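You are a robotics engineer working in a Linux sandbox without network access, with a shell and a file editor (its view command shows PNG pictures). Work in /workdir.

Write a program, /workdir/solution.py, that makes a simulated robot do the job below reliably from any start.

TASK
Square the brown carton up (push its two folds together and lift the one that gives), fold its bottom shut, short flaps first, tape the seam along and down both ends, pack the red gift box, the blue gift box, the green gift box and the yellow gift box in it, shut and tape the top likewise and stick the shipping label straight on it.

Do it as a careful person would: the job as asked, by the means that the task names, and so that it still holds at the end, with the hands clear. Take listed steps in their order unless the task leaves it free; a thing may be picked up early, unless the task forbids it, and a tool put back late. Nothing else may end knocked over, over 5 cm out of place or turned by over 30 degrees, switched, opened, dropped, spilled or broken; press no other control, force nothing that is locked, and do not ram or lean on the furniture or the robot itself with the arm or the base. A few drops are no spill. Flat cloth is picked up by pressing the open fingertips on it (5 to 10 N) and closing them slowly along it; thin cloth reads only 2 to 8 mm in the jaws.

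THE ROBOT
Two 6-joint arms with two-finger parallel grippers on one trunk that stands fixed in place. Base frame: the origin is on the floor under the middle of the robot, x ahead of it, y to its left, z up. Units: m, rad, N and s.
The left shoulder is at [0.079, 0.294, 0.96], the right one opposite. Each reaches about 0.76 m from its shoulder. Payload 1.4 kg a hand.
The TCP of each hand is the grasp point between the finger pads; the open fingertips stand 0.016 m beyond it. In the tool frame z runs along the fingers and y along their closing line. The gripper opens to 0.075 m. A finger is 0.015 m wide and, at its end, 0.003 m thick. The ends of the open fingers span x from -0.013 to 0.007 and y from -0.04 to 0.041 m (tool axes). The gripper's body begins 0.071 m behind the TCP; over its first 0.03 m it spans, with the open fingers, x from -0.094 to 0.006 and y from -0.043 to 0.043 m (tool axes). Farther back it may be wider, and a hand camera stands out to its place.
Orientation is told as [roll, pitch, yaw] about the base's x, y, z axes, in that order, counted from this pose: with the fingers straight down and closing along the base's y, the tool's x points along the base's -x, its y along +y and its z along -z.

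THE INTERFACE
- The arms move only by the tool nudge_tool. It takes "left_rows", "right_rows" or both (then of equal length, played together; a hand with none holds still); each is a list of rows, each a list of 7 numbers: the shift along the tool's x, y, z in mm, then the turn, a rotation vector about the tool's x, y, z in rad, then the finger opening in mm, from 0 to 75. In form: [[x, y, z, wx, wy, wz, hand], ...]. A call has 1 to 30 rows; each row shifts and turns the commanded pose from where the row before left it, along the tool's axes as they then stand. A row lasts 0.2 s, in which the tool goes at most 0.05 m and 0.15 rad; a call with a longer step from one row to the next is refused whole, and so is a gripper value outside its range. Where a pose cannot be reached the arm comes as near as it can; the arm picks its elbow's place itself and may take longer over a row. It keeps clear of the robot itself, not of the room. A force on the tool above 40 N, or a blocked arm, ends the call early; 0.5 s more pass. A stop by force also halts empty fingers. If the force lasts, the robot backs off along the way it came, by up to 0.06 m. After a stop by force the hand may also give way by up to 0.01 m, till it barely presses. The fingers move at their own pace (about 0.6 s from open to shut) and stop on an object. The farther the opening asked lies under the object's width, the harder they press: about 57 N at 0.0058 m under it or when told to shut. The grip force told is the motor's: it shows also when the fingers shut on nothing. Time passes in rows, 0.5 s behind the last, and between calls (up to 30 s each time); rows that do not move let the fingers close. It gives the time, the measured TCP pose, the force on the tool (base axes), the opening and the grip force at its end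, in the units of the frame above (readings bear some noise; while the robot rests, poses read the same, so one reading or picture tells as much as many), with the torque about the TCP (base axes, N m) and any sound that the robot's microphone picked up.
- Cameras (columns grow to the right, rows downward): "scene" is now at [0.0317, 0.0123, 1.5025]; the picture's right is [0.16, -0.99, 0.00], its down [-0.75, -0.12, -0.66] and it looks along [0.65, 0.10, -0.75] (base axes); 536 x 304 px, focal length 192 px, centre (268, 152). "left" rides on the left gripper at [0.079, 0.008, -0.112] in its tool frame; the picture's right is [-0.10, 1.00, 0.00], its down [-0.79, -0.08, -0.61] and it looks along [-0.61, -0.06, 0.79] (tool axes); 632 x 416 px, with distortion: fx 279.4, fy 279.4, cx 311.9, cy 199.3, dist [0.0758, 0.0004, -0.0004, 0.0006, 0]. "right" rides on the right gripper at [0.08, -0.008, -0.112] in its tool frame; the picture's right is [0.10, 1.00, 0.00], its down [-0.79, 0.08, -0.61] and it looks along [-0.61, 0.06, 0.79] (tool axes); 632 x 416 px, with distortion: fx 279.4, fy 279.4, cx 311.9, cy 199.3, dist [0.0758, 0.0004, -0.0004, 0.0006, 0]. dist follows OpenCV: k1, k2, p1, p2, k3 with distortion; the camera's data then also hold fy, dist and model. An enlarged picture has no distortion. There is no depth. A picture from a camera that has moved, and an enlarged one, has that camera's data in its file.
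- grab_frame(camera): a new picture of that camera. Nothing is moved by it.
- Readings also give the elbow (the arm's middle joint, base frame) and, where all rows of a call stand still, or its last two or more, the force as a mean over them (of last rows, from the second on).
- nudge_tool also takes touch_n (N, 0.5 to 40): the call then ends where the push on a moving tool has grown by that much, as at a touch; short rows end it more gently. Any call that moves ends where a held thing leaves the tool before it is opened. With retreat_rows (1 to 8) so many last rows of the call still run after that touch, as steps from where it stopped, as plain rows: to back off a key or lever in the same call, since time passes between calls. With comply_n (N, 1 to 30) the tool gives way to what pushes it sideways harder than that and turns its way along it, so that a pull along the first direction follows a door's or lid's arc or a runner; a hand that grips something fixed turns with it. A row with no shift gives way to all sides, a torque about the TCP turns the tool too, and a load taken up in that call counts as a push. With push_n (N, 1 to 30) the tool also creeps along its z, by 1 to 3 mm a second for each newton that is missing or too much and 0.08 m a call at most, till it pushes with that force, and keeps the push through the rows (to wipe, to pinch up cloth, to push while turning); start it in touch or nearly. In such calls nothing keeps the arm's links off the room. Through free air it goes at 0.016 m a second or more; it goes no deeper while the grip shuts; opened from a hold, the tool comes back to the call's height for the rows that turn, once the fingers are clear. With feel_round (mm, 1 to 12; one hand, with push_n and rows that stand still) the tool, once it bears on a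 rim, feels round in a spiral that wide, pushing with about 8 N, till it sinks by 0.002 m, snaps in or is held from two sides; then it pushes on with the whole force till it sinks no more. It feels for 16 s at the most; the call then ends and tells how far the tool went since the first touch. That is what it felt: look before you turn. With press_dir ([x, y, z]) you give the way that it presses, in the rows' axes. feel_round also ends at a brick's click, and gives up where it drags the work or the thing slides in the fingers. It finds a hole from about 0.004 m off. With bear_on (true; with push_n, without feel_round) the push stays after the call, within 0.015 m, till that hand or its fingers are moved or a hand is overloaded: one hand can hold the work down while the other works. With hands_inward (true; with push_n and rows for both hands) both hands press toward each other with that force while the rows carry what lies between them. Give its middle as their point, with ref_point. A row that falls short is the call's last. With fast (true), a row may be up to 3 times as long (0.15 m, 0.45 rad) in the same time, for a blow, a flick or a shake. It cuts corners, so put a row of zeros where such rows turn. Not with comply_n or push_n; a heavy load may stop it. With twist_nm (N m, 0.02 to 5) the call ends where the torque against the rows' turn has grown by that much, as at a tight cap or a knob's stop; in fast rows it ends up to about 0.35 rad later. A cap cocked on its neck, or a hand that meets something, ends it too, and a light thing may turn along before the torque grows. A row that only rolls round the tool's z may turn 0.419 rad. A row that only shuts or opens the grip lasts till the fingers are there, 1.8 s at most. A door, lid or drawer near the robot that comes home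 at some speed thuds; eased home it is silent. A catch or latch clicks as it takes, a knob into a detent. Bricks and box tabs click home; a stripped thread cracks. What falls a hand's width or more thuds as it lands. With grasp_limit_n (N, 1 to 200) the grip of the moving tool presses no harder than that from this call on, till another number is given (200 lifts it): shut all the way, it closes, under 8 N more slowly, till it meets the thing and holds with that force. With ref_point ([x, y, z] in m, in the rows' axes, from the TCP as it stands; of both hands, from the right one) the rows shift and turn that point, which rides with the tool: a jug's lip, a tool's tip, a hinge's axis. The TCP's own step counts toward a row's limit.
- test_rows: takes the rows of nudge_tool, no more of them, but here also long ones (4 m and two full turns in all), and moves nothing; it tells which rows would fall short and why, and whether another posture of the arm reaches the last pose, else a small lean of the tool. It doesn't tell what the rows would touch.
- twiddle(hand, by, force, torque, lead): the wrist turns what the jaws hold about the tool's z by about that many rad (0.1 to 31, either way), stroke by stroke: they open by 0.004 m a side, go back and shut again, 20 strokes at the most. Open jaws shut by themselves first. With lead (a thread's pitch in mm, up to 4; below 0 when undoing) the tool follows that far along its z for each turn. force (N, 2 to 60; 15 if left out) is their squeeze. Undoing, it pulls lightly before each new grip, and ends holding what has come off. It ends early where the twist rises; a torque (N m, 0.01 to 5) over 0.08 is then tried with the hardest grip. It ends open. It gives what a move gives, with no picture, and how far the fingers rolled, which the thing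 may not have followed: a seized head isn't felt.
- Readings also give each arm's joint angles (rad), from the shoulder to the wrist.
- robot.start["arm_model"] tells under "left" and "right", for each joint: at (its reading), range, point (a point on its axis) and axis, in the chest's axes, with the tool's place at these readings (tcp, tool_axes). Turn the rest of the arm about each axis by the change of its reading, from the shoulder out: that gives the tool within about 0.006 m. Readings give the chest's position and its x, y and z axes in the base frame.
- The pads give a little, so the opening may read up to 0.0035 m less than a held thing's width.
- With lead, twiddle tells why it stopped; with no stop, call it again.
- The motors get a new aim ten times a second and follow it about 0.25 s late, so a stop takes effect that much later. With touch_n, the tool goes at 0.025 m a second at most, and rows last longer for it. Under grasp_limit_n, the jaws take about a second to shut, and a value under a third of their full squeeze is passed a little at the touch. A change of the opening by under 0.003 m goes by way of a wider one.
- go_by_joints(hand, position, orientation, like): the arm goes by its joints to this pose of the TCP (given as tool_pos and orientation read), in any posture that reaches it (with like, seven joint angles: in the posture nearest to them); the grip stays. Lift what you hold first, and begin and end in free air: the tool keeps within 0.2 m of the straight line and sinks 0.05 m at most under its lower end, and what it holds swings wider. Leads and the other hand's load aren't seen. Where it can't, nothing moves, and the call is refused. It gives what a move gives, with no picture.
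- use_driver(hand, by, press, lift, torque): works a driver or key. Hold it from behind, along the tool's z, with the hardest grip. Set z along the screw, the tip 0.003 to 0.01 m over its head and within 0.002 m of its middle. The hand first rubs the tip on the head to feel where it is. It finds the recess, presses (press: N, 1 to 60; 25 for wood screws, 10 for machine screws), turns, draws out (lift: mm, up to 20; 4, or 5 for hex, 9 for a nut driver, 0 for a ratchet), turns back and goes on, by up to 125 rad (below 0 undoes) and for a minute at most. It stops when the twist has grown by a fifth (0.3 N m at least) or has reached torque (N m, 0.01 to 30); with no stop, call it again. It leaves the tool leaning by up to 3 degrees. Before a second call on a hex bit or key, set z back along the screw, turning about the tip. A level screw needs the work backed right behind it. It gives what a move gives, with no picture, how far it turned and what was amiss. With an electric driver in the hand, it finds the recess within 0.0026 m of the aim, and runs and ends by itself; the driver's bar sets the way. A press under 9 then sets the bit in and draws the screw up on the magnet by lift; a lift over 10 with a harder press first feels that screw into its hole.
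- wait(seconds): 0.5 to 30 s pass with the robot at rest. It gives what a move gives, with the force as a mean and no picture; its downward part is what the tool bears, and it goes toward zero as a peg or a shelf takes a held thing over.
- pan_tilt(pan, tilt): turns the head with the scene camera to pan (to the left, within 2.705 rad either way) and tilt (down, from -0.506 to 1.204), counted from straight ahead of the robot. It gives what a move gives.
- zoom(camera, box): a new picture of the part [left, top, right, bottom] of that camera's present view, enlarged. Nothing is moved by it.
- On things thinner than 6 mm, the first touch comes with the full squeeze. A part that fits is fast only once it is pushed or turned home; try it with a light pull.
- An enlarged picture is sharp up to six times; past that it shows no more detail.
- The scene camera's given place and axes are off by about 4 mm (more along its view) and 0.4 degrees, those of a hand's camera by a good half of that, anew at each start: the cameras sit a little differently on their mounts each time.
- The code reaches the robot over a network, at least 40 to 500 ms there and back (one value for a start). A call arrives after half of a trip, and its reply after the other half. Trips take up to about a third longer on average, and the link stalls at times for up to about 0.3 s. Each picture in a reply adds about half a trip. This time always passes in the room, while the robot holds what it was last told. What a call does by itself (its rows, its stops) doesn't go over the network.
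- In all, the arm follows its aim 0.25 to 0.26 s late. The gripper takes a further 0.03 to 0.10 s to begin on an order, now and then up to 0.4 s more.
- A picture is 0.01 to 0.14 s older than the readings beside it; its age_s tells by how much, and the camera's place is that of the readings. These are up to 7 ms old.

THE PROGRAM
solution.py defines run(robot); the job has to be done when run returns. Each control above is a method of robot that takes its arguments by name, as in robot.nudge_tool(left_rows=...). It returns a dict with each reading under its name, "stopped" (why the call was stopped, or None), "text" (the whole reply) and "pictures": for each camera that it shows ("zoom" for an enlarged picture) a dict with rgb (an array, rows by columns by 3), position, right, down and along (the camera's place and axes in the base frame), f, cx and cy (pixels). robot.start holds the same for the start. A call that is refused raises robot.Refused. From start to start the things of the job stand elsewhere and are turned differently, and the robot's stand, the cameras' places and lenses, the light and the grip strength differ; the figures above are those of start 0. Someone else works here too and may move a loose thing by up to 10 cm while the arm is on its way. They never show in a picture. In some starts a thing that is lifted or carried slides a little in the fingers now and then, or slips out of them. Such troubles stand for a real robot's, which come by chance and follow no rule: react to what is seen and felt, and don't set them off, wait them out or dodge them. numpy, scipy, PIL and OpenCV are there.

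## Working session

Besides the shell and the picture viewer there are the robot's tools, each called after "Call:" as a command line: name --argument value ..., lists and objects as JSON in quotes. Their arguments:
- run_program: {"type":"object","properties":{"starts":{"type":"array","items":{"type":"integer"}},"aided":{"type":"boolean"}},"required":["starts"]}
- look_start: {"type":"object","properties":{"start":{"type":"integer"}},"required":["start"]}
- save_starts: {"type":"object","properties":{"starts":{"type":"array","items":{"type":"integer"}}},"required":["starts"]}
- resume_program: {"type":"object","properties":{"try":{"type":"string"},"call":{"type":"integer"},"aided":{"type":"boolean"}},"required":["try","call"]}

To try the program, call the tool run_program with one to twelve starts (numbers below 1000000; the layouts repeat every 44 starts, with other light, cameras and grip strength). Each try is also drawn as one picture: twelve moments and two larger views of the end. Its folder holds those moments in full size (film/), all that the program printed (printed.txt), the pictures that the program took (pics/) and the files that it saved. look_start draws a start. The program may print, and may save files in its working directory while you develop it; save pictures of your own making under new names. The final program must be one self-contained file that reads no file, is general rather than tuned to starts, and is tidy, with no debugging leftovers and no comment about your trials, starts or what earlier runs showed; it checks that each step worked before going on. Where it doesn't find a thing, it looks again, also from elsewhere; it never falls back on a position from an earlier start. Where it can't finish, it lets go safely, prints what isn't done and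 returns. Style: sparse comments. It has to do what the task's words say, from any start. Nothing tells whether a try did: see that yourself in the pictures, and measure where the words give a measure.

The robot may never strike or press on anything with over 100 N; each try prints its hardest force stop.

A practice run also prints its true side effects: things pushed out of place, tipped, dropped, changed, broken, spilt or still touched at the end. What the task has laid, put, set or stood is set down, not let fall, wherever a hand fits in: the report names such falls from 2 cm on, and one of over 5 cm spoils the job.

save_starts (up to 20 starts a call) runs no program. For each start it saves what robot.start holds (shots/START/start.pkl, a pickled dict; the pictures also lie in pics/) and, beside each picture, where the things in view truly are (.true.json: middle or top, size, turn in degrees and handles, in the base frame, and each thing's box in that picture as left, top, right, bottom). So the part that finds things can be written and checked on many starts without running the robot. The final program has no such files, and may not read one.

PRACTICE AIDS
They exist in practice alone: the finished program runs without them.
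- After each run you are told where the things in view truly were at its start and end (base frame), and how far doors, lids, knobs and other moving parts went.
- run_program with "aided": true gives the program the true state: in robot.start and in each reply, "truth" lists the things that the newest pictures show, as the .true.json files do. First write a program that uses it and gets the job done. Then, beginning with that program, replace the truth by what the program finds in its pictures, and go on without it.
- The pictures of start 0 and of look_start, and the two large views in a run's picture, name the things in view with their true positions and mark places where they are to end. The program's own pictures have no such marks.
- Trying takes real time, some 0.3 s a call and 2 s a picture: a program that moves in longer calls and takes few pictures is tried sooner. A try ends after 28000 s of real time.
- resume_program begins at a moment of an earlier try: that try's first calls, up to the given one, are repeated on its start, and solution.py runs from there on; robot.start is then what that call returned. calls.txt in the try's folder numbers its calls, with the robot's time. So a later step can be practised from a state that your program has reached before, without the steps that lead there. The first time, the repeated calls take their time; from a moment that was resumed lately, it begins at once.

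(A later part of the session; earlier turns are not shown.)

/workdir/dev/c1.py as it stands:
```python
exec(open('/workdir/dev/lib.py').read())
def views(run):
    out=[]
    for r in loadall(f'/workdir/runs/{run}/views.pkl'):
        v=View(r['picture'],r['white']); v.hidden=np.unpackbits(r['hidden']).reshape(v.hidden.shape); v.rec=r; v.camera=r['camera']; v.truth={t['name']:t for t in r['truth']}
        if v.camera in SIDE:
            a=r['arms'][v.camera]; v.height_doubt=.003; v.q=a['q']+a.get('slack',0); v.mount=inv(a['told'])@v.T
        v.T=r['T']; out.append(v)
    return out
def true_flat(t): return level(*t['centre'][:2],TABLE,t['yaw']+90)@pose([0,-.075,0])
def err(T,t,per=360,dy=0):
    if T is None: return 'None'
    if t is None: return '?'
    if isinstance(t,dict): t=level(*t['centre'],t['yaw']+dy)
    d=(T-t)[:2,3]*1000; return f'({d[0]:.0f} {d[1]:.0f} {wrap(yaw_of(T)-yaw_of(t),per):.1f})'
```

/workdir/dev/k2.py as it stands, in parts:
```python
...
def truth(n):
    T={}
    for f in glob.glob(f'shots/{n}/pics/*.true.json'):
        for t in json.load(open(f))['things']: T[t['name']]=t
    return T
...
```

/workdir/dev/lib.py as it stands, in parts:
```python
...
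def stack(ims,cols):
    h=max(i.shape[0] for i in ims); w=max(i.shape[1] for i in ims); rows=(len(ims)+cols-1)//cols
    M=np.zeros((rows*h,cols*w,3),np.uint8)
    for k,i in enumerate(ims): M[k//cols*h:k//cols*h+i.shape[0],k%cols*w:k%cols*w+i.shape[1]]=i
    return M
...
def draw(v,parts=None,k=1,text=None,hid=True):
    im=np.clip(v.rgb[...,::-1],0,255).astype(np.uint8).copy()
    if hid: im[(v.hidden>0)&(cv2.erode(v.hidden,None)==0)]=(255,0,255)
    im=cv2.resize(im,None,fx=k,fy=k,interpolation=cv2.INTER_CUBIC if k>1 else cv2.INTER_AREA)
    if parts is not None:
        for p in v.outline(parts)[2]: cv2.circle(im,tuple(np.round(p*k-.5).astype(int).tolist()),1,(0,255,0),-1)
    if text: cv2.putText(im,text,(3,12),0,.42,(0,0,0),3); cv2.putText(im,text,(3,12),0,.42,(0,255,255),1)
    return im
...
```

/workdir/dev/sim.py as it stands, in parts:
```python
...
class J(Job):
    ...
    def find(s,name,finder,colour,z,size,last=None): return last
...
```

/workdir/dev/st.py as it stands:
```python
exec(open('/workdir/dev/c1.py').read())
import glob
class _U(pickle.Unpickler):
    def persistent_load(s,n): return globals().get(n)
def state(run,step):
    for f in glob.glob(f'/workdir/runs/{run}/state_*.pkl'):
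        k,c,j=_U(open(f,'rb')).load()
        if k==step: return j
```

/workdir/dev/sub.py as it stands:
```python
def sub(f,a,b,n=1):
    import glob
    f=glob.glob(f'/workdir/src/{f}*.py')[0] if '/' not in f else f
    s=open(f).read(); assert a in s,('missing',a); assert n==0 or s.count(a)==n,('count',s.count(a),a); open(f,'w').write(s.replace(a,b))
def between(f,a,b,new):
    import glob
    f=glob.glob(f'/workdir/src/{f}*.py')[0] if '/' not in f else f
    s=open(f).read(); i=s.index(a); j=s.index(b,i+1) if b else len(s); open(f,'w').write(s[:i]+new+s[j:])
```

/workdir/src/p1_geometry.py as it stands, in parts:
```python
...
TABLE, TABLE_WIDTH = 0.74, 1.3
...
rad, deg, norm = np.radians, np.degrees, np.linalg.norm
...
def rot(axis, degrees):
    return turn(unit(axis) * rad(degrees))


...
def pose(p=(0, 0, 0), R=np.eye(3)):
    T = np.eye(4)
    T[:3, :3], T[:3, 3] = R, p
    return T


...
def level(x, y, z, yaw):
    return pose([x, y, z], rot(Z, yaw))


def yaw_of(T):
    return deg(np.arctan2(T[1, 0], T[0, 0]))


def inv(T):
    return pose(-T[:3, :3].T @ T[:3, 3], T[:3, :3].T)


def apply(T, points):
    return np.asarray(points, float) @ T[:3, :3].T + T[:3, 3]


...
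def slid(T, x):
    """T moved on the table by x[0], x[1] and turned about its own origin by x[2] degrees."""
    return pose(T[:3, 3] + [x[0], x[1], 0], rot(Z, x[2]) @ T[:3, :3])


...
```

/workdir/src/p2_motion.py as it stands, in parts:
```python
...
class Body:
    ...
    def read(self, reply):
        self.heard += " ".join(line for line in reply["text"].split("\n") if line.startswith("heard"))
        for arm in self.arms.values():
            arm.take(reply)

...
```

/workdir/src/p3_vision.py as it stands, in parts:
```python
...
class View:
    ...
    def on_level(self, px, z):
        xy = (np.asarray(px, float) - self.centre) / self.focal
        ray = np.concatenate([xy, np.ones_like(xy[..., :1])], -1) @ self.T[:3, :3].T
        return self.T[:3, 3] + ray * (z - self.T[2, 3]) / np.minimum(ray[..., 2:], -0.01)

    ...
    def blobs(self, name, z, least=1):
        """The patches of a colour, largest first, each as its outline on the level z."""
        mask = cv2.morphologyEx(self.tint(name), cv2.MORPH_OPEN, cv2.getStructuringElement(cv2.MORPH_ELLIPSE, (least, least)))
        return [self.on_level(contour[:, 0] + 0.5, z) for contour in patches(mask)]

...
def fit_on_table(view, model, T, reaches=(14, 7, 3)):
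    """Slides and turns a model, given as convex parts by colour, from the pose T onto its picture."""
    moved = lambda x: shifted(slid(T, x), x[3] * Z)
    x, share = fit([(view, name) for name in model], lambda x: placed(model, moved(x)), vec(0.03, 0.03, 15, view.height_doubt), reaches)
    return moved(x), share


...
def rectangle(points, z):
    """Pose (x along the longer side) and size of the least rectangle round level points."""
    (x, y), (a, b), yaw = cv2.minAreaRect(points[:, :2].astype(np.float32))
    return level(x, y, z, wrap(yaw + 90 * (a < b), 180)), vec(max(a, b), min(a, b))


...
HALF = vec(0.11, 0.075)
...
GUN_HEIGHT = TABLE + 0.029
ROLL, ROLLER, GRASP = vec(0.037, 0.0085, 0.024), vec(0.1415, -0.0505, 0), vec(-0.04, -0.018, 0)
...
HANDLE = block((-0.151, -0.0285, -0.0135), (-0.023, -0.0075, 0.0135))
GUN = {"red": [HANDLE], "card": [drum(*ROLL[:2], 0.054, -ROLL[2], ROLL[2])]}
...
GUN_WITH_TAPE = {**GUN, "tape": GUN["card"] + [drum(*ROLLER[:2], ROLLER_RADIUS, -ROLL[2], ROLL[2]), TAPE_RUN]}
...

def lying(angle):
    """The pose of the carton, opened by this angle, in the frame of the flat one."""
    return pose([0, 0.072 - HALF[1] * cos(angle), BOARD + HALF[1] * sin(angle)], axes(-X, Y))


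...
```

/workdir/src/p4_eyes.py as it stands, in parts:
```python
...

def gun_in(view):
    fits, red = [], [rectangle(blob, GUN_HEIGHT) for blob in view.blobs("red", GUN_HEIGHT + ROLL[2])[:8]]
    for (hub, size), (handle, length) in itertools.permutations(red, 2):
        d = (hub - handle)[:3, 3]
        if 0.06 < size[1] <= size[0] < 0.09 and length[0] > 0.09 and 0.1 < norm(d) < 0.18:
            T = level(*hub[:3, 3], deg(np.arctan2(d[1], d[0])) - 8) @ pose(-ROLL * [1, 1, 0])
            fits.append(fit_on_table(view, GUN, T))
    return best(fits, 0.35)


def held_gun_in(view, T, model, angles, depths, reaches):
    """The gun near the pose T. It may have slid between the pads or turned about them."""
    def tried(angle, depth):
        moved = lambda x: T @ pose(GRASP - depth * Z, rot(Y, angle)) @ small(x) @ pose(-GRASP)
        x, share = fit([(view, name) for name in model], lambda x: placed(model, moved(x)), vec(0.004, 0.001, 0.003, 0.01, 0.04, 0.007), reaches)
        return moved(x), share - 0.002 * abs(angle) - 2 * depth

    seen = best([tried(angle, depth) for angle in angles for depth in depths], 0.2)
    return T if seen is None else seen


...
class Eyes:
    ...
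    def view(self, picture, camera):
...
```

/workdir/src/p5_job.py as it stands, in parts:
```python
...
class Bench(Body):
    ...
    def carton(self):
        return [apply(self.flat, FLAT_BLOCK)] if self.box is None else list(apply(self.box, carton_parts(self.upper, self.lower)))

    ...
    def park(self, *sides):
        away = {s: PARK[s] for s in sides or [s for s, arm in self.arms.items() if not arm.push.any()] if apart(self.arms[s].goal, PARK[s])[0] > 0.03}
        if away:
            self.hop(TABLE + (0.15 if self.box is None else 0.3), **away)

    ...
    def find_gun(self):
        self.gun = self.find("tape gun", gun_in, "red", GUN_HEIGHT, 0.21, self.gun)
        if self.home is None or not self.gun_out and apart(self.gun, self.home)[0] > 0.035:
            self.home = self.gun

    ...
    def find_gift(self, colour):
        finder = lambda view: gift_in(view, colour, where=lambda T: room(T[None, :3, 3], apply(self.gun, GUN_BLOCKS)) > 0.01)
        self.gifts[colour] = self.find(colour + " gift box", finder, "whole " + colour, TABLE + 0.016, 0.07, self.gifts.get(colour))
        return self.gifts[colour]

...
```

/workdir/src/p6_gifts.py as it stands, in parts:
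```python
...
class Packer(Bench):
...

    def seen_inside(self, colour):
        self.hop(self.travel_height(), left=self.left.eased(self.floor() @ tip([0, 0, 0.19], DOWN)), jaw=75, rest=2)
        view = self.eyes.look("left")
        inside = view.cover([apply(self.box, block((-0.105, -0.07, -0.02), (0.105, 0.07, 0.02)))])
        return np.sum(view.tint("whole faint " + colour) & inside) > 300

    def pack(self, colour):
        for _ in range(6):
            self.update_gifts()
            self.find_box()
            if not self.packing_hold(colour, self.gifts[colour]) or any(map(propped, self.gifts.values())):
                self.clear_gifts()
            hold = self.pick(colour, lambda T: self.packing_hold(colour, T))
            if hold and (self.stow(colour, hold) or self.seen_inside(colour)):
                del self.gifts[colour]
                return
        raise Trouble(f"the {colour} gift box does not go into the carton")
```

```bash
cd /workdir; cat > /tmp/e.py <<'E'
exec(open('/workdir/dev/sub.py').read())
sub('p6','''    def seen_inside(self, colour):
''','''    def fell_inside(self, colour):
        """Whether a gift box that has slipped out of the fingers is in the carton. The table is searched first."""
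        self.park()
        with contextlib.suppress(Trouble):
            return bool(np.all(abs(apply(inv(self.box), self.find_gift(colour)[:3, 3])[:2]) < HALF))
''')
sub('p6','self.seen_inside(colour)','self.fell_inside(colour)')
sub('p3','''def lying(angle):''','''def gun_rolled(angle):
    """The gun as it rests on the level 0 when it is rolled about its handle by this angle."""
    shell = np.concatenate([HANDLE, *GUN_WITH_TAPE["tape"][:2]])
    rests = [pose(-(shell @ R[2]).min() * Z, R) for R in (rot(Y, pitch) @ rot(X, angle) for pitch in range(-30, 11))]
    return min(rests, key=lambda T: apply(T, 0.015 * X)[2])


def lying(angle):''')
between('p4','def gun_in(','def held_gun_in(','''def gun_in(view, may_have_fallen):
    fits, red = [], [rectangle(blob, GUN_HEIGHT) for blob in view.blobs("red", GUN_HEIGHT + ROLL[2])[:8]]
    for (hub, size), (handle, length) in itertools.permutations(red, 2):
        d = (hub - handle)[:3, 3]
        if 0.06 < size[1] <= size[0] < 0.09 and length[0] > 0.09 and 0.1 < norm(d) < 0.18:
            T = level(*hub[:3, 3], deg(np.arctan2(d[1], d[0])) - 8) @ pose(-ROLL * [1, 1, 0])
            fits.append(fit_on_table(view, GUN, T))
    for rest in map(gun_rolled, (-180, -90, 90) if may_have_fallen and best(fits, 0.6) is None else ()):
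        middle = apply(rest, HANDLE).mean(0)
        for handle, length in (rectangle(blob, TABLE + middle[2]) for blob in view.blobs("red", TABLE + middle[2])[:3]):
            fits += [fit_on_table(view, GUN, slid(handle, (0, 0, a)) @ pose(-middle) @ rest, (30, 20, 14, 7, 3)) for a in (0, 180) if length[0] > 0.1]
    return best(fits, 0.35)


''')
sub('p5','''self.find("tape gun", gun_in, "red"''','''self.find("tape gun", lambda view: gun_in(view, self.gun_out), "red"''')
E
python3 /tmp/e.py; cat > dev/c26.py <<'E'
exec(open('/workdir/dev/st.py').read())
for a in (-180,-135,-90,-45,0,45,90): T=gun_rolled(a); print(a,T[2],end='; ')
_b=best
def best(f,l):
    if l==.35: print('   ',[(round(deg(np.arctan2(T[2,1],T[2,2]))),round(float(s),2)) for T,s in f])
    return _b(f,l)
ims=[]
for d in ['runs/065_start35']+glob.glob('runs/062_*'):
    n=0
    for v in views(d[5:]):
        g=v.truth.get('red tape gun')
        if g and g['tilt']>30 and g['centre'][2]<.83 and v.camera=='scene' and v.focal[0]>300 and v.rec['by'].startswith(('find:','<gen')) and n<3:
            n+=1; T=gun_in(v,True); print(d,v.rec['call'],g['centre'],g['yaw'],g['tilt'],T is not None and (T[:3,3],round(yaw_of(T))))
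            ims.append(draw(v,None if T is None else [apply(T,p) for p in (HANDLE,GUN['card'][0])]))
cv2.imwrite('/tmp/a.png',stack(ims,3))
E
rm -f /tmp/a.png; python3 dev/c26.py
```

```text
-180 [ 0.    -0.    -1.     0.024]; -135 [ 0.2924 -0.6762 -0.6762  0.0507]; -90 [ 0.3584 -0.9336  0.      0.0484]; -45 [ 0.2924 -0.6762  0.6762  0.0507]; 0 [0.    0.    1.    0.024]; 45 [0.1045 0.7032 0.7032 0.0464]; 90 [0.1219 0.9925 0.     0.0467];     [(-180, 0.66), (-180, 0.62), (-90, 0.28), (-90, 0.32), (90, 0.27), (90, 0.35)]
runs/065_start35 225 [0.426, -0.339, 0.767] -63.0 176 (array([ 0.4296, -0.3417,  0.764 ]), -62)
    [(-180, 0.63), (-180, 0.39), (-90, 0.29), (-90, 0.24), (90, 0.24), (90, 0.28)]
runs/065_start35 228 [0.426, -0.339, 0.767] -63.0 176 (array([ 0.4293, -0.342 ,  0.764 ]), -62)
    [(-180, 0.64), (-180, 0.51), (-90, 0.28), (-90, 0.25), (90, 0.23), (90, 0.31)]
runs/065_start35 229 [0.426, -0.339, 0.767] -63.0 176 (array([ 0.4295, -0.3418,  0.764 ]), -62)
```

View /tmp/a.png

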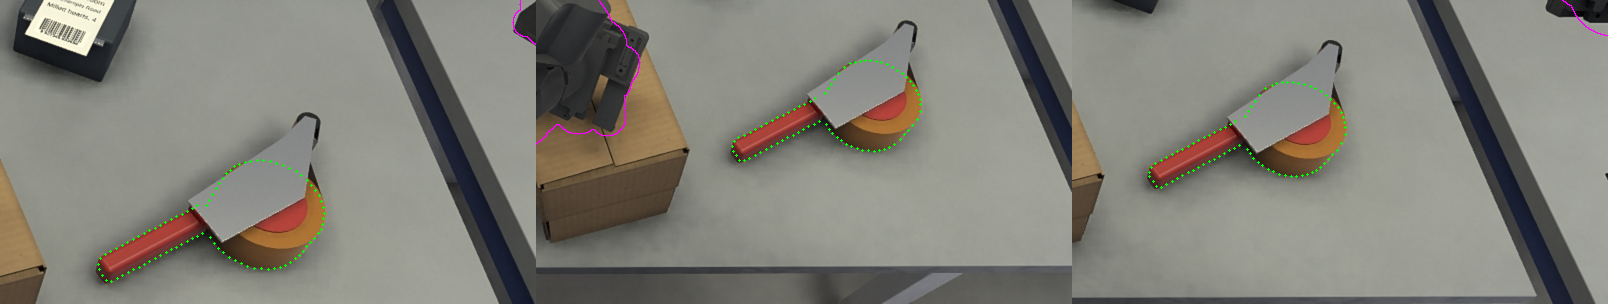

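```bash
cd /workdir; cat dev/x12.py; grep -h "##" runs/062_*/notes.txt | head -30; grep -l "tilt 9\|t9\| 8[0-9] *$" runs/062_*/notes.txt
```

```text
UPTO=2
def after(job):
    n=int(abs(job.flat[0,3])*1e6)%3
    def pics(k):
        job.eyes.face(); g=SPY.truth.get('red tape gun')
        if g is None: job.eyes.face(-.45); g=SPY.truth.get('red tape gun')
        if g is None: note('  ## gone',k); return None
        job.eyes.zoom(vec(*g['centre']),.21); note('  ## drop',k,fm(g['centre']),g['yaw'],g['tilt'],fm(g['handles'][0])); job.eyes.face(); return g
    for k in ((2,3,4,5),(2.5,3.5,4.5),(3,4,2.75,5))[n]:
        job.box=None; job.take_gun()
        job.box=level(*job.place[:2,3]+[-.02,.05],TABLE+(.122,.047)[int(k*2)%2],18); job.felt=SAG*Z
        way=job.gun_way()+[job.gun_at(-0.15, 0.04, 55)]; job.box=None
        i=int(k); way=way[:i]+([blend(way[i-1],way[i],k-i)] if k>i else [])
        job.swing(right=way,speed=.15); note('  ## from',fm((job.right.at@inv(job.hold))[:3,3]))
        job.grip('right',45); job.right.bear(); job.park()
        g=pics(k)
        if g is None or g['tilt']>10 or abs(g['yaw'])>50: break
        job.gun=level(*g['centre'],g['yaw']); job.rest_gun()
    note(f'== 22 odd @{SPY.calls+1}'); save_state(job,22)
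  ## from (468 -271 836)
  ## drop 2 (475 -258 770) -12.0 1 (380 -257 769)
  ## from (473 -270 886)
  ## gone 3
  ## from (421 -273 855)
  ## drop 2.5 (408 -251 777) -22.0 2 (314 -232 778)
  ## from (425 -273 909)
  ## drop 3.5 (425 -228 778) -18.0 2 (330 -215 778)
  ## from (427 -272 964)
  ## gone 4.5
  ## from (416 -368 818)
  ## drop 2 (415 -351 769) -37.0 0 (330 -309 769)
  ## from (421 -369 862)
  ## drop 3 (420 -306 769) -64.0 0 (363 -230 769)
  ## from (432 -274 833)
  ## drop 2 (435 -264 769) 1.0 0 (341 -283 769)
  ## from (441 -274 884)
  ## drop 3 (391 -233 769) -26.0 0 (299 -208 769)
  ## from (440 -272 922)
  ## drop 4 (367 -193 769) -46.0 0 (289 -138 769)
  ## from (452 -276 853)
  ## drop 5 (447 -317 769) 12.0 0 (359 -353 769)
  ## from (477 -273 832)
  ## drop 2 (475 -269 779) -8.0 2 (380 -272 780)
  ## from (484 -274 885)
  ## drop 3 (458 -234 780) -16.0 2 (363 -225 782)
  ## from (483 -272 921)
  ## drop 4 (508 -263 779) -55.0 2 (440 -196 782)
  ## from (531 -270 851)
  ## gone 2.5
runs/062_start0/notes.txt
runs/062_start1/notes.txt
runs/062_start11/notes.txt
runs/062_start16/notes.txt
runs/062_start18/notes.txt
runs/062_start21/notes.txt
runs/062_start27/notes.txt
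runs/062_start3/notes.txt
runs/062_start5/notes.txt
runs/062_start9/notes.txt
```

```bash
cd /workdir; cat > /tmp/e.py <<'E'
exec(open('/workdir/dev/sub.py').read())
sub('p4','''            fits += [fit_on_table(view, GUN, slid(handle, (0, 0, a)) @ pose(-middle) @ rest, (30, 20, 14, 7, 3)) for a in (0, 180) if length[0] > 0.1]
''','''            for yaw in (0, 180) if length[0] > 0.1 else ():
                T, share = fit_on_table(view, GUN, slid(handle, (0, 0, yaw)) @ pose(-middle) @ rest, (30, 20, 14, 7, 3))
                fits.append((T, share - 0.1))
''')
sub('p3','''    shell = np.concatenate([HANDLE, *GUN_WITH_TAPE["tape"][:2]])
''','''    shell = np.concatenate([HANDLE, *GUN_WITH_TAPE["tape"][:2]]) * [1, 1, 1.15]
''')
E
python3 /tmp/e.py; cat > dev/c26.py <<'E'
exec(open('/workdir/dev/st.py').read())
_b=best
def best(f,l):
    global F
    F=[(round(deg(np.arctan2(T[2,1],T[2,2]))),round(float(s),2)) for T,s in f]
    return _b(f,l)
ims=[];S=[]
for d in sorted(glob.glob('runs/'+sys.argv[1])):
    for v in views(d[5:]):
        g=v.truth.get('red tape gun')
        if v.camera=='scene' and 300<v.focal[0]<1000 and v.rec['by'].startswith(('find:','<gen','pics')) and v.on_level([268,152],.77)[1]<-.17:
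            T=gun_in(v,True)
            if T is not None and g and g['tilt']<10 and T[2,2]>.9 and norm(T[:2,3]-g['centre'][:2])<.02: S.append(max(s for a,s in F)); continue
            if d.endswith('65_start35') and len(ims)>2: continue
            print(d,v.rec['call'],g and (g['centre'],g['yaw'],g['tilt']),T is not None and (T[:3,3],round(yaw_of(T))),F)
            ims.append(draw(v,None if T is None else [apply(T,p) for p in (HANDLE,GUN['card'][0])],.6))
print(len(S),sorted(S)[:12])
if ims: cv2.imwrite(sys.argv[2],stack(ims[:15],5))
E
rm -f /tmp/a.png /tmp/b.png; python3 dev/c26.py '06[23]_*' /tmp/a.png > /tmp/o1 & python3 dev/c26.py '0[56][59]_*' /tmp/b.png >/tmp/o2; wait; cut -c1-230 /tmp/o1 /tmp/o2
```

```text
runs/062_start0 48 None (array([ 0.5539, -0.4558,  0.769 ]), 3) [(0, 0.8)]
runs/062_start0 114 None (array([ 0.554 , -0.4558,  0.769 ]), 2) [(0, 0.79)]
runs/062_start0 131 None (array([ 0.4745, -0.2593,  0.769 ]), -12) [(0, 0.72)]
runs/062_start0 145 None (array([ 0.5531, -0.4551,  0.769 ]), 2) [(0, 0.75)]
runs/062_start0 146 None (array([ 0.5531, -0.4551,  0.769 ]), 2) [(0, 0.76)]
runs/062_start1 48 None (array([ 0.4858, -0.476 ,  0.769 ]), 11) [(0, 0.82)]
runs/062_start1 151 None (array([ 0.4859, -0.476 ,  0.769 ]), 11) [(0, 0.84)]
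runs/062_start1 187 None (array([ 0.4821, -0.4762,  0.769 ]), 11) [(0, 0.86)]
runs/062_start1 188 None (array([ 0.482 , -0.4763,  0.769 ]), 11) [(0, 0.84)]
runs/062_start1 225 None (array([ 0.4832, -0.4775,  0.769 ]), 10) [(0, 0.85)]
runs/062_start1 226 None (array([ 0.4831, -0.4775,  0.769 ]), 10) [(0, 0.87)]
runs/062_start11 53 ([0.342, -0.362, 0.769], 2.0, 0) False []
runs/062_start16 48 None (array([ 0.4911, -0.2623,  0.769 ]), 25) [(0, 0.92)]
runs/062_start16 67 None (array([ 0.491 , -0.2623,  0.769 ]), 25) [(0, 0.9)]
runs/062_start16 83 None (array([ 0.5571, -0.3708,  0.769 ]), 14) [(0, 0.82)]
runs/062_start16 117 None (array([ 0.557 , -0.3709,  0.769 ]), 14) [(0, 0.79)]
runs/062_start16 150 None (array([ 0.5573, -0.3691,  0.769 ]), 15) [(0, 0.8)]
runs/062_start16 151 None (array([ 0.5571, -0.3689,  0.769 ]), 15) [(0, 0.83)]
runs/062_start16 184 None (array([ 0.5546, -0.3701,  0.769 ]), 15) [(0, 0.85)]
runs/062_start16 185 None (array([ 0.5545, -0.3701,  0.769 ]), 15) [(0, 0.83)]
runs/062_start16 218 None (array([ 0.569 , -0.3712,  0.769 ]), 15) [(0, 0.78)]
runs/062_start16 219 None (array([ 0.5689, -0.3711,  0.769 ]), 15) [(0, 0.8)]
runs/062_start16 253 None (array([ 0.5544, -0.3689,  0.769 ]), 15) [(0, 0.81)]
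runs/062_start18 48 None (array([ 0.5198, -0.524 ,  0.769 ]), -3) [(0, 0.78)]
runs/062_start18 148 None (array([ 0.5199, -0.524 ,  0.769 ]), -3) [(0, 0.78)]
runs/062_start18 169 ([0.475, -0.269, 0.779], -8.0, 2) (array([ 0.3096, -0.2429,  0.7676]), 173) [(0, 0.54), (-180, 0.37), (-180, 0.54), (-90, 0.22), (-90, 0.24), (90, 0.27), (90, 0.29)]
runs/062_start18 185 None (array([ 0.5177, -0.5267,  0.769 ]), -4) [(0, 0.77)]
runs/062_start18 186 None (array([ 0.5176, -0.5266,  0.769 ]), -4) [(0, 0.78)]
runs/062_start18 207 ([0.458, -0.234, 0.78], -16.0, 2) (array([ 0.2991, -0.1849,  0.7676]), 164) [(0, 0.45), (-180, 0.31), (-180, 0.46), (-90, 0.25), (-90, 0.23), (90, 0.31), (90, 0.26)]
runs/062_start18 223 None (array([ 0.5135, -0.5252,  0.769 ]), -4) [(0, 0.77)]
runs/062_start18 224 None (array([ 0.5135, -0.5251,  0.769 ]), -4) [(0, 0.77)]
runs/062_start21 48 None (array([ 0.5331, -0.3575,  0.769 ]), 18) [(0, 0.86)]
runs/062_start21 102 None (array([ 0.5334, -0.3575,  0.769 ]), 18) [(0, 0.84)]
runs/062_start27 48 None (array([ 0.5052, -0.3628,  0.769 ]), -3) [(0, 0.84)]
runs/062_start27 117 None (array([ 0.5053, -0.3629,  0.769 ]), -3) [(0, 0.84)]
runs/062_start27 154 None (array([ 0.4981, -0.3649,  0.769 ]), -4) [(0, 0.79)]
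runs/062_start27 155 None (array([ 0.4983, -0.3649,  0.769 ]), -4) [(0, 0.84)]
runs/062_start3 48 None (array([ 0.531 , -0.4845,  0.769 ]), 10) [(0, 0.81)]
runs/062_start3 82 None (array([ 0.531 , -0.4846,  0.769 ]), 10) [(0, 0.82)]
runs/062_start3 118 None (array([ 0.5273, -0.486 ,  0.769 ]), 9) [(0, 0.83)]
runs/062_start3 119 None (array([ 0.5273, -0.4861,  0.769 ]), 9) [(0, 0.83)]
runs/062_start3 156 None (array([ 0.5275, -0.4873,  0.769 ]), 10) [(0, 0.81)]
runs/062_start3 157 None (array([ 0.5273, -0.4873,  0.769 ]), 10) [(0, 0.84)]
runs/062_start3 171 None (array([ 0.4925, -0.2198,  0.769 ]), -48) [(0, 0.54), (-180, 0.32), (-180, 0.32), (-90, 0.23), (-90, 0.13), (90, 0.3), (90, 0.17)]
runs/062_start3 174 None (array([ 0.4927, -0.2199,  0.769 ]), -48) [(0, 0.52), (-180, 0.34), (-180, 0.32), (-90, 0.17), (-90, 0.14), (90, 0.28), (90, 0.17)]
runs/062_start3 178 None (array([ 0.4922, -0.2193,  0.769 ]), -49) [(0, 0.53), (-180, 0.34), (-180, 0.34), (-90, 0.24), (-90, 0.15), (90, 0.25), (90, 0.15)]
runs/062_start3 194 None (array([ 0.5286, -0.4877,  0.769 ]), 10) [(0, 0.83)]
runs/062_start5 48 None (array([ 0.5188, -0.5276,  0.769 ]), 10) [(0, 0.84)]
runs/062_start5 164 None (array([ 0.5189, -0.5276,  0.769 ]), 10) [(0, 0.88)]
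runs/062_start9 151 None (array([ 0.4843, -0.4282,  0.769 ]), 10) [(0, 0.8)]
runs/062_start9 152 None (array([ 0.4842, -0.4281,  0.769 ]), 10) [(0, 0.79)]
runs/063_start21 48 None (array([ 0.5331, -0.3574,  0.769 ]), 18) [(0, 0.82)]
runs/063_start21 214 None (array([ 0.5329, -0.3572,  0.769 ]), 18) [(0, 0.85)]
runs/063_start21 296 None (array([ 0.53  , -0.3603,  0.769 ]), 18) [(0, 0.87)]
runs/063_start21 461 None (array([ 0.5301, -0.3603,  0.769 ]), 18) [(0, 0.86)]
runs/063_start21 544 None (array([ 0.5372, -0.3586,  0.769 ]), 17) [(0, 0.86)]
runs/063_start22 4 None False []
runs/063_start22 25 None False []
runs/063_start22 48 None False []
runs/063_start22 51 None (array([ 0.5066, -0.5625,  0.769 ]), 26) [(0, 0.89)]
runs/063_start22 107 None (array([ 0.5069, -0.5624,  0.769 ]), 26) [(0, 0.93)]
runs/063_start22 108 None False []
runs/063_start22 209 None (array([ 0.507 , -0.5626,  0.769 ]), 26) [(0, 0.9)]
runs/063_start22 292 None (array([ 0.5072, -0.5631,  0.769 ]), 26) [(0, 0.86)]
runs/063_start22 459 None (array([ 0.5069, -0.5631,  0.769 ]), 26) [(0, 0.87)]
runs/063_start22 541 None (array([ 0.5164, -0.558 ,  0.769 ]), 26) [(0, 0.86)]
runs/063_start44 48 None (array([ 0.5592, -0.4488,  0.769 ]), 3) [(0, 0.85)]
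runs/063_start44 197 None (array([ 0.5594, -0.4487,  0.769 ]), 3) [(0, 0.84)]
runs/063_start44 241 None (array([ 0.5642, -0.4498,  0.769 ]), 2) [(0, 0.86)]
runs/063_start44 251 None (array([ 0.5641, -0.45  ,  0.769 ]), 2) [(0, 0.83)]
runs/063_start45 48 None (array([ 0.4785, -0.481 ,  0.769 ]), 10) [(0, 0.84)]
runs/063_start45 201 None (array([ 0.4787, -0.4813,  0.769 ]), 10) [(0, 0.86)]
runs/063_start45 283 None (array([ 0.4762, -0.481 ,  0.769 ]), 9) [(0, 0.89)]
runs/063_start45 451 None (array([ 0.4763, -0.481 ,  0.769 ]), 9) [(0, 0.87)]
runs/063_start45 541 None (array([ 0.4852, -0.4818,  0.769 ]), 9) [(0, 0.82)]
runs/063_start47 49 None (array([ 0.5306, -0.4774,  0.769 ]), 10) [(0, 0.82)]
runs/063_start47 208 None (array([ 0.5305, -0.4773,  0.769 ]), 10) [(0, 0.82)]
runs/063_start47 287 None (array([ 0.5325, -0.4806,  0.769 ]), 10) [(0, 0.81)]
runs/063_start47 453 None (array([ 0.5323, -0.4805,  0.769 ]), 10) [(0, 0.83)]
runs/063_start47 491 None (array([ 0.5484, -0.4818,  0.769 ]), 11) [(0, 0.8)]
runs/063_start47 516 None (array([ 0.5484, -0.4821,  0.769 ]), 11) [(0, 0.82)]
runs/063_start47 599 None (array([ 0.5321, -0.4823,  0.769 ]), 10) [(0, 0.81)]
runs/063_start49 48 None (array([ 0.5269, -0.5297,  0.769 ]), 10) [(0, 0.86)]
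runs/063_start49 230 None (array([ 0.5269, -0.5297,  0.769 ]), 11) [(0, 0.84)]
runs/063_start49 309 None (array([ 0.5297, -0.5336,  0.769 ]), 10) [(0, 0.84)]
runs/063_start49 478 None (array([ 0.5297, -0.5335,  0.769 ]), 10) [(0, 0.83)]
runs/063_start49 563 None (array([ 0.5241, -0.5341,  0.769 ]), 10) [(0, 0.86)]
runs/063_start60 49 None (array([ 0.4868, -0.26  ,  0.769 ]), 26) [(0, 0.92)]
runs/063_start60 69 None (array([ 0.4867, -0.2598,  0.769 ]), 26) [(0, 0.89)]
runs/063_start60 85 None (array([ 0.564 , -0.3708,  0.769 ]), 15) [(0, 0.8)]
runs/063_start60 249 None (array([ 0.5637, -0.3707,  0.769 ]), 15) [(0, 0.82)]
runs/063_start60 327 None (array([ 0.5697, -0.3705,  0.769 ]), 15) [(0, 0.83)]
runs/063_start60 498 None (array([ 0.5693, -0.3703,  0.769 ]), 15) [(0, 0.78)]
runs/063_start60 574 None (array([ 0.5693, -0.3713,  0.769 ]), 15) [(0, 0.8)]
runs/063_start60 607 None (array([ 0.5692, -0.3712,  0.769 ]), 15) [(0, 0.81)]
runs/063_start62 48 None (array([ 0.513 , -0.5319,  0.769 ]), -3) [(0, 0.79)]
runs/063_start62 128 None (array([ 0.5131, -0.532 ,  0.769 ]), -3) [(0, 0.84)]
runs/063_start62 229 None (array([ 0.5135, -0.532 ,  0.769 ]), -3) [(0, 0.8)]
runs/063_start62 314 None (array([ 0.5115, -0.5364,  0.769 ]), -4) [(0, 0.79)]
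runs/063_start62 483 None (array([ 0.5115, -0.5363,  0.769 ]), -4) [(0, 0.79)]
runs/063_start62 572 None (array([ 0.5088, -0.5363,  0.769 ]), -3) [(0, 0.8)]
runs/063_start67 4 None (array([ 0.5052, -0.4683,  0.7884]), 57) [(-180, 0.59), (-180, 0.59), (-90, 0.7), (-90, 0.48), (90, 0.6), (90, 0.59)]
runs/063_start67 25 None (array([ 0.5052, -0.4683,  0.7884]), 57) [(-180, 0.58), (-180, 0.57), (-90, 0.69), (-90, 0.49), (90, 0.55), (90, 0.6)]
runs/063_start67 45 None (array([ 0.5053, -0.4682,  0.7884]), 57) [(-180, 0.57), (-180, 0.57), (-90, 0.69), (-90, 0.49), (90, 0.53), (90, 0.6)]
runs/063_start67 48 None (array([ 0.5202, -0.4811,  0.769 ]), 35) [(0, 0.84)]
runs/063_start67 131 None (array([ 0.52  , -0.4814,  0.769 ]), 35) [(0, 0.87)]
runs/063_start67 132 None (array([ 0.5044, -0.468 ,  0.7884]), 57) [(-180, 0.57), (-180, 0.59), (-90, 0.7), (-90, 0.49), (90, 0.55), (90, 0.63)]
runs/063_start67 234 None (array([ 0.5203, -0.481 ,  0.769 ]), 35) [(0, 0.84)]
runs/063_start67 316 None (array([ 0.5305, -0.4773,  0.769 ]), 35) [(0, 0.84)]
runs/063_start67 489 None (array([ 0.5306, -0.4773,  0.769 ]), 35) [(0, 0.86)]
runs/063_start67 529 None (array([ 0.5437, -0.479 ,  0.769 ]), 35) [(0, 0.83)]
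runs/063_start67 554 None (array([ 0.5435, -0.4791,  0.769 ]), 35) [(0, 0.86)]
runs/063_start67 637 None (array([ 0.5208, -0.4825,  0.769 ]), 35) [(0, 0.85)]
runs/063_start68 227 None (array([ 0.4655, -0.3483,  0.769 ]), 12) [(0, 0.88)]
runs/063_start68 476 None (array([ 0.46  , -0.3519,  0.769 ]), 12) [(0, 0.9)]
47 [0.44, 0.47, 0.5, 0.5, 0.51, 0.52, 0.53, 0.54, 0.54, 0.55, 0.55, 0.56]
runs/055_start1 48 None (array([ 0.4858, -0.476 ,  0.769 ]), 11) [(0, 0.83)]
runs/055_start1 213 None (array([ 0.4859, -0.4759,  0.769 ]), 11) [(0, 0.83)]
runs/055_start1 292 None (array([ 0.4907, -0.4793,  0.769 ]), 10) [(0, 0.84)]
runs/055_start1 475 None (array([ 0.4908, -0.4795,  0.769 ]), 10) [(0, 0.81)]
runs/055_start1 565 None (array([ 0.4856, -0.4789,  0.769 ]), 11) [(0, 0.82)]
runs/055_start10 186 None (array([ 0.4333, -0.4259,  0.769 ]), -6) [(0, 0.83)]
runs/055_start10 431 None (array([ 0.4312, -0.4272,  0.769 ]), -5) [(0, 0.82)]
runs/055_start11 53 ([0.342, -0.362, 0.769], 2.0, 0) False []
runs/055_start12 50 None (array([ 0.5269, -0.4675,  0.769 ]), 1) [(0, 0.82)]
runs/055_start12 213 None (array([ 0.5273, -0.4673,  0.769 ]), 1) [(0, 0.79)]
runs/055_start12 217 None (array([ 0.5271, -0.4673,  0.769 ]), 1) [(0, 0.78)]
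runs/055_start12 298 None (array([ 0.5232, -0.4654,  0.769 ]), 1) [(0, 0.79)]
runs/055_start12 465 None (array([ 0.5232, -0.4654,  0.769 ]), 1) [(0, 0.81)]
runs/055_start12 469 None (array([ 0.5232, -0.4654,  0.769 ]), 1) [(0, 0.82)]
runs/055_start12 551 None (array([ 0.5261, -0.4664,  0.769 ]), 1) [(0, 0.79)]
runs/055_start13 208 None (array([ 0.3539, -0.4509,  0.769 ]), 28) [(0, 0.93)]
runs/055_start13 459 None (array([ 0.3551, -0.4416,  0.769 ]), 28) [(0, 0.95)]
runs/055_start14 48 None (array([ 0.4702, -0.4554,  0.769 ]), 2) [(0, 0.83)]
runs/055_start14 212 None (array([ 0.4702, -0.4553,  0.769 ]), 2) [(0, 0.85)]
runs/055_start14 457 None (array([ 0.468 , -0.4586,  0.769 ]), 2) [(0, 0.83)]
runs/055_start16 48 None (array([ 0.4903, -0.262 ,  0.769 ]), 25) [(0, 0.93)]
runs/055_start16 243 None (array([ 0.4903, -0.2618,  0.769 ]), 25) [(0, 0.89)]
runs/055_start16 485 None (array([ 0.4932, -0.2652,  0.769 ]), 24) [(0, 0.87)]
runs/055_start16 558 None (array([ 0.4937, -0.266 ,  0.769 ]), 24) [(0, 0.93)]
runs/055_start17 45 None (array([ 0.4379, -0.5275,  0.769 ]), 2) [(0, 0.69)]
runs/055_start17 48 None (array([ 0.4376, -0.5273,  0.769 ]), 2) [(0, 0.84)]
runs/055_start17 127 None (array([ 0.4379, -0.5274,  0.769 ]), 2) [(0, 0.77)]
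runs/055_start17 229 None (array([ 0.4377, -0.5275,  0.769 ]), 2) [(0, 0.86)]
runs/055_start17 309 None (array([ 0.4366, -0.5287,  0.769 ]), 2) [(0, 0.84)]
runs/055_start17 477 None (array([ 0.4366, -0.5287,  0.769 ]), 2) [(0, 0.86)]
runs/055_start17 562 None (array([ 0.4326, -0.5298,  0.769 ]), 2) [(0, 0.86)]
runs/055_start18 48 None (array([ 0.5199, -0.5239,  0.769 ]), -3) [(0, 0.75)]
runs/055_start18 145 None (array([ 0.5199, -0.524 ,  0.769 ]), -3) [(0, 0.79)]
runs/055_start18 161 None (array([ 0.5198, -0.524 ,  0.769 ]), -3) [(0, 0.88)]
runs/055_start18 169 None (array([ 0.5199, -0.5238,  0.769 ]), -3) [(0, 0.83)]
runs/055_start19 159 None (array([ 0.4579, -0.4301,  0.769 ]), 10) [(0, 0.86)]
runs/055_start19 407 None (array([ 0.4567, -0.432 ,  0.769 ]), 10) [(0, 0.86)]
runs/055_start3 48 None (array([ 0.531 , -0.4846,  0.769 ]), 10) [(0, 0.81)]
runs/055_start3 191 None (array([ 0.5309, -0.4847,  0.769 ]), 10) [(0, 0.82)]
runs/055_start3 270 None (array([ 0.529 , -0.4855,  0.769 ]), 10) [(0, 0.83)]
runs/055_start3 441 None (array([ 0.5289, -0.4854,  0.769 ]), 10) [(0, 0.83)]
runs/055_start3 517 None (array([ 0.5276, -0.4851,  0.769 ]), 9) [(0, 0.83)]
runs/055_start9 200 None (array([ 0.4854, -0.4275,  0.769 ]), 10) [(0, 0.79)]
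runs/055_start9 452 None (array([ 0.4855, -0.4271,  0.769 ]), 10) [(0, 0.8)]
runs/059_start20 215 None (array([ 0.4292, -0.2695,  0.769 ]), 12) [(0, 0.91)]
runs/059_start20 468 None (array([ 0.4298, -0.277 ,  0.769 ]), 10) [(0, 0.88)]
runs/059_start21 48 None (array([ 0.5332, -0.3575,  0.769 ]), 18) [(0, 0.86)]
runs/059_start21 227 None (array([ 0.5332, -0.3575,  0.769 ]), 18) [(0, 0.84)]
runs/059_start21 301 None (array([ 0.5332, -0.3625,  0.769 ]), 17) [(0, 0.86)]
runs/059_start21 469 None (array([ 0.533 , -0.3625,  0.769 ]), 17) [(0, 0.86)]
runs/059_start21 544 None (array([ 0.5324, -0.3596,  0.769 ]), 17) [(0, 0.84)]
runs/059_start22 4 None False []
runs/059_start22 25 None False []
runs/059_start22 48 None False []
runs/059_start22 51 None (array([ 0.5065, -0.5627,  0.769 ]), 26) [(0, 0.89)]
runs/059_start22 86 None (array([ 0.5069, -0.5623,  0.769 ]), 26) [(0, 0.93)]
runs/059_start22 87 None False []
runs/059_start22 187 None (array([ 0.5067, -0.5627,  0.769 ]), 26) [(0, 0.86)]
runs/059_start22 265 None (array([ 0.5068, -0.5628,  0.769 ]), 25) [(0, 0.87)]
runs/059_start23 4 None (array([ 0.5063, -0.469 ,  0.7884]), 56) [(-180, 0.56), (-180, 0.57), (-90, 0.72), (-90, 0.46), (90, 0.5), (90, 0.58)]
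runs/059_start23 25 None (array([ 0.5027, -0.4671,  0.7884]), 57) [(-180, 0.59), (-180, 0.59), (-90, 0.75), (-90, 0.47), (90, 0.53), (90, 0.6)]
runs/059_start23 45 None (array([ 0.5026, -0.4672,  0.7884]), 56) [(-180, 0.59), (-180, 0.59), (-90, 0.77), (-90, 0.47), (90, 0.51), (90, 0.6)]
runs/059_start23 48 None (array([ 0.5168, -0.4807,  0.769 ]), 35) [(0, 0.89)]
runs/059_start23 136 None (array([ 0.5167, -0.4807,  0.769 ]), 35) [(0, 0.9)]
runs/059_start23 137 None (array([ 0.5163, -0.4803,  0.769 ]), 35) [(0, 0.86)]
runs/059_start23 238 None (array([ 0.5169, -0.4805,  0.769 ]), 35) [(0, 0.85)]
runs/059_start23 320 None (array([ 0.5245, -0.48  ,  0.769 ]), 34) [(0, 0.88)]
runs/059_start23 501 None (array([ 0.5244, -0.48  ,  0.769 ]), 34) [(0, 0.86)]
runs/059_start23 529 None (array([ 0.5136, -0.481 ,  0.769 ]), 35) [(0, 0.87)]
runs/059_start23 550 None (array([ 0.5137, -0.481 ,  0.769 ]), 35) [(0, 0.84)]
runs/059_start23 624 None (array([ 0.5187, -0.4831,  0.769 ]), 35) [(0, 0.86)]
runs/059_start24 253 None (array([ 0.4658, -0.3542,  0.769 ]), 12) [(0, 0.9)]
runs/059_start24 499 None (array([ 0.4669, -0.3587,  0.769 ]), 11) [(0, 0.85)]
runs/059_start25 180 None (array([ 0.4894, -0.3742,  0.769 ]), 10) [(0, 0.84)]
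runs/059_start25 430 None (array([ 0.4878, -0.3817,  0.769 ]), 9) [(0, 0.83)]
runs/059_start26 192 None (array([ 0.4768, -0.4234,  0.769 ]), 1) [(0, 0.8)]
runs/059_start26 446 None (array([ 0.4744, -0.4284,  0.769 ]), 0) [(0, 0.82)]
runs/059_start26 497 None (array([ 0.4723, -0.4244,  0.769 ]), 1) [(0, 0.81)]
runs/059_start27 48 None (array([ 0.5053, -0.3628,  0.769 ]), -3) [(0, 0.83)]
runs/059_start27 216 None (array([ 0.5055, -0.3629,  0.769 ]), -3) [(0, 0.79)]
runs/059_start27 220 None (array([ 0.5056, -0.3629,  0.769 ]), -3) [(0, 0.8)]
runs/059_start27 230 None False []
runs/059_start27 273 None False []
runs/059_start27 312 None False []
runs/059_start28 193 None (array([ 0.4832, -0.477 ,  0.769 ]), 10) [(0, 0.89)]
runs/059_start28 269 None (array([ 0.4769, -0.476 ,  0.769 ]), 9) [(0, 0.85)]
runs/059_start28 451 None (array([ 0.477 , -0.4761,  0.769 ]), 9) [(0, 0.85)]
runs/059_start28 533 None (array([ 0.4766, -0.4824,  0.769 ]), 10) [(0, 0.85)]
runs/059_start55 239 None (array([ 0.3369, -0.3662,  0.769 ]), 2) [(0, 0.93)]
runs/059_start55 284 None (array([ 0.3558, -0.3667,  0.769 ]), 2) [(0, 0.96)]
runs/059_start55 297 None (array([ 0.477 , -0.4004,  0.769 ]), 55) [(0, 0.91)]
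runs/059_start55 341 None (array([ 0.3456, -0.3595,  0.769 ]), -2) [(0, 0.92)]
runs/065_start31 256 None (array([ 0.4047, -0.4988,  0.769 ]), -1) [(0, 0.8)]
runs/065_start31 514 None (array([ 0.4082, -0.5003,  0.769 ]), 0) [(0, 0.81)]
runs/065_start33 188 None (array([ 0.3822, -0.38  ,  0.769 ]), 10) [(0, 0.86)]
runs/065_start33 446 None (array([ 0.3856, -0.3817,  0.769 ]), 10) [(0, 0.86)]
runs/065_start36 250 None (array([ 0.5107, -0.3664,  0.769 ]), 16) [(0, 0.8)]
runs/065_start36 337 None (array([ 0.5118, -0.3715,  0.769 ]), 16) [(0, 0.85)]
runs/065_start36 510 None (array([ 0.5118, -0.3714,  0.769 ]), 16) [(0, 0.83)]
runs/065_start36 592 None (array([ 0.5117, -0.3714,  0.769 ]), 16) [(0, 0.84)]
runs/065_start38 206 None (array([ 0.4632, -0.4695,  0.769 ]), 21) [(0, 0.87)]
runs/065_start38 466 None (array([ 0.4702, -0.4683,  0.769 ]), 22) [(0, 0.89)]
runs/065_start44 48 None (array([ 0.5594, -0.4483,  0.769 ]), 3) [(0, 0.85)]
runs/065_start44 235 None (array([ 0.5595, -0.4485,  0.769 ]), 3) [(0, 0.84)]
runs/065_start44 319 None (array([ 0.5709, -0.4505,  0.769 ]), 2) [(0, 0.84)]
runs/065_start44 493 None (array([ 0.5708, -0.4505,  0.769 ]), 2) [(0, 0.82)]
runs/065_start44 579 None (array([ 0.56  , -0.4515,  0.769 ]), 2) [(0, 0.86)]
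runs/065_start45 48 None (array([ 0.4787, -0.4811,  0.769 ]), 10) [(0, 0.86)]
runs/065_start45 254 None (array([ 0.4787, -0.4812,  0.769 ]), 10) [(0, 0.88)]
runs/065_start45 335 None (array([ 0.4825, -0.4828,  0.769 ]), 9) [(0, 0.84)]
runs/065_start45 507 None (array([ 0.4825, -0.4828,  0.769 ]), 9) [(0, 0.86)]
runs/065_start45 591 None (array([ 0.4804, -0.4828,  0.769 ]), 9) [(0, 0.83)]
runs/065_start47 49 None (array([ 0.5299, -0.4783,  0.769 ]), 10) [(0, 0.83)]
runs/065_start47 212 None (array([ 0.5299, -0.4784,  0.769 ]), 10) [(0, 0.83)]
runs/065_start47 295 None (array([ 0.5286, -0.4818,  0.769 ]), 10) [(0, 0.84)]
runs/065_start47 466 None (array([ 0.5284, -0.4817,  0.769 ]), 10) [(0, 0.83)]
runs/065_start47 552 None (array([ 0.539 , -0.4847,  0.769 ]), 10) [(0, 0.83)]
runs/065_start62 48 None (array([ 0.5131, -0.5318,  0.769 ]), -3) [(0, 0.78)]
runs/065_start62 127 None (array([ 0.5133, -0.5319,  0.769 ]), -3) [(0, 0.89)]
runs/065_start62 232 None (array([ 0.5134, -0.5319,  0.769 ]), -3) [(0, 0.78)]
runs/065_start62 318 None (array([ 0.5114, -0.5379,  0.769 ]), -4) [(0, 0.78)]
runs/065_start62 503 None (array([ 0.5114, -0.5378,  0.769 ]), -4) [(0, 0.8)]
runs/065_start62 591 None (array([ 0.513 , -0.5369,  0.769 ]), -3) [(0, 0.79)]
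runs/065_start68 247 None (array([ 0.4655, -0.3483,  0.769 ]), 12) [(0, 0.89)]
runs/065_start68 498 None (array([ 0.462 , -0.3515,  0.769 ]), 11) [(0, 0.89)]
98 [0.68, 0.69, 0.78, 0.79, 0.79, 0.8, 0.8, 0.8, 0.81, 0.81, 0.81, 0.81]
```

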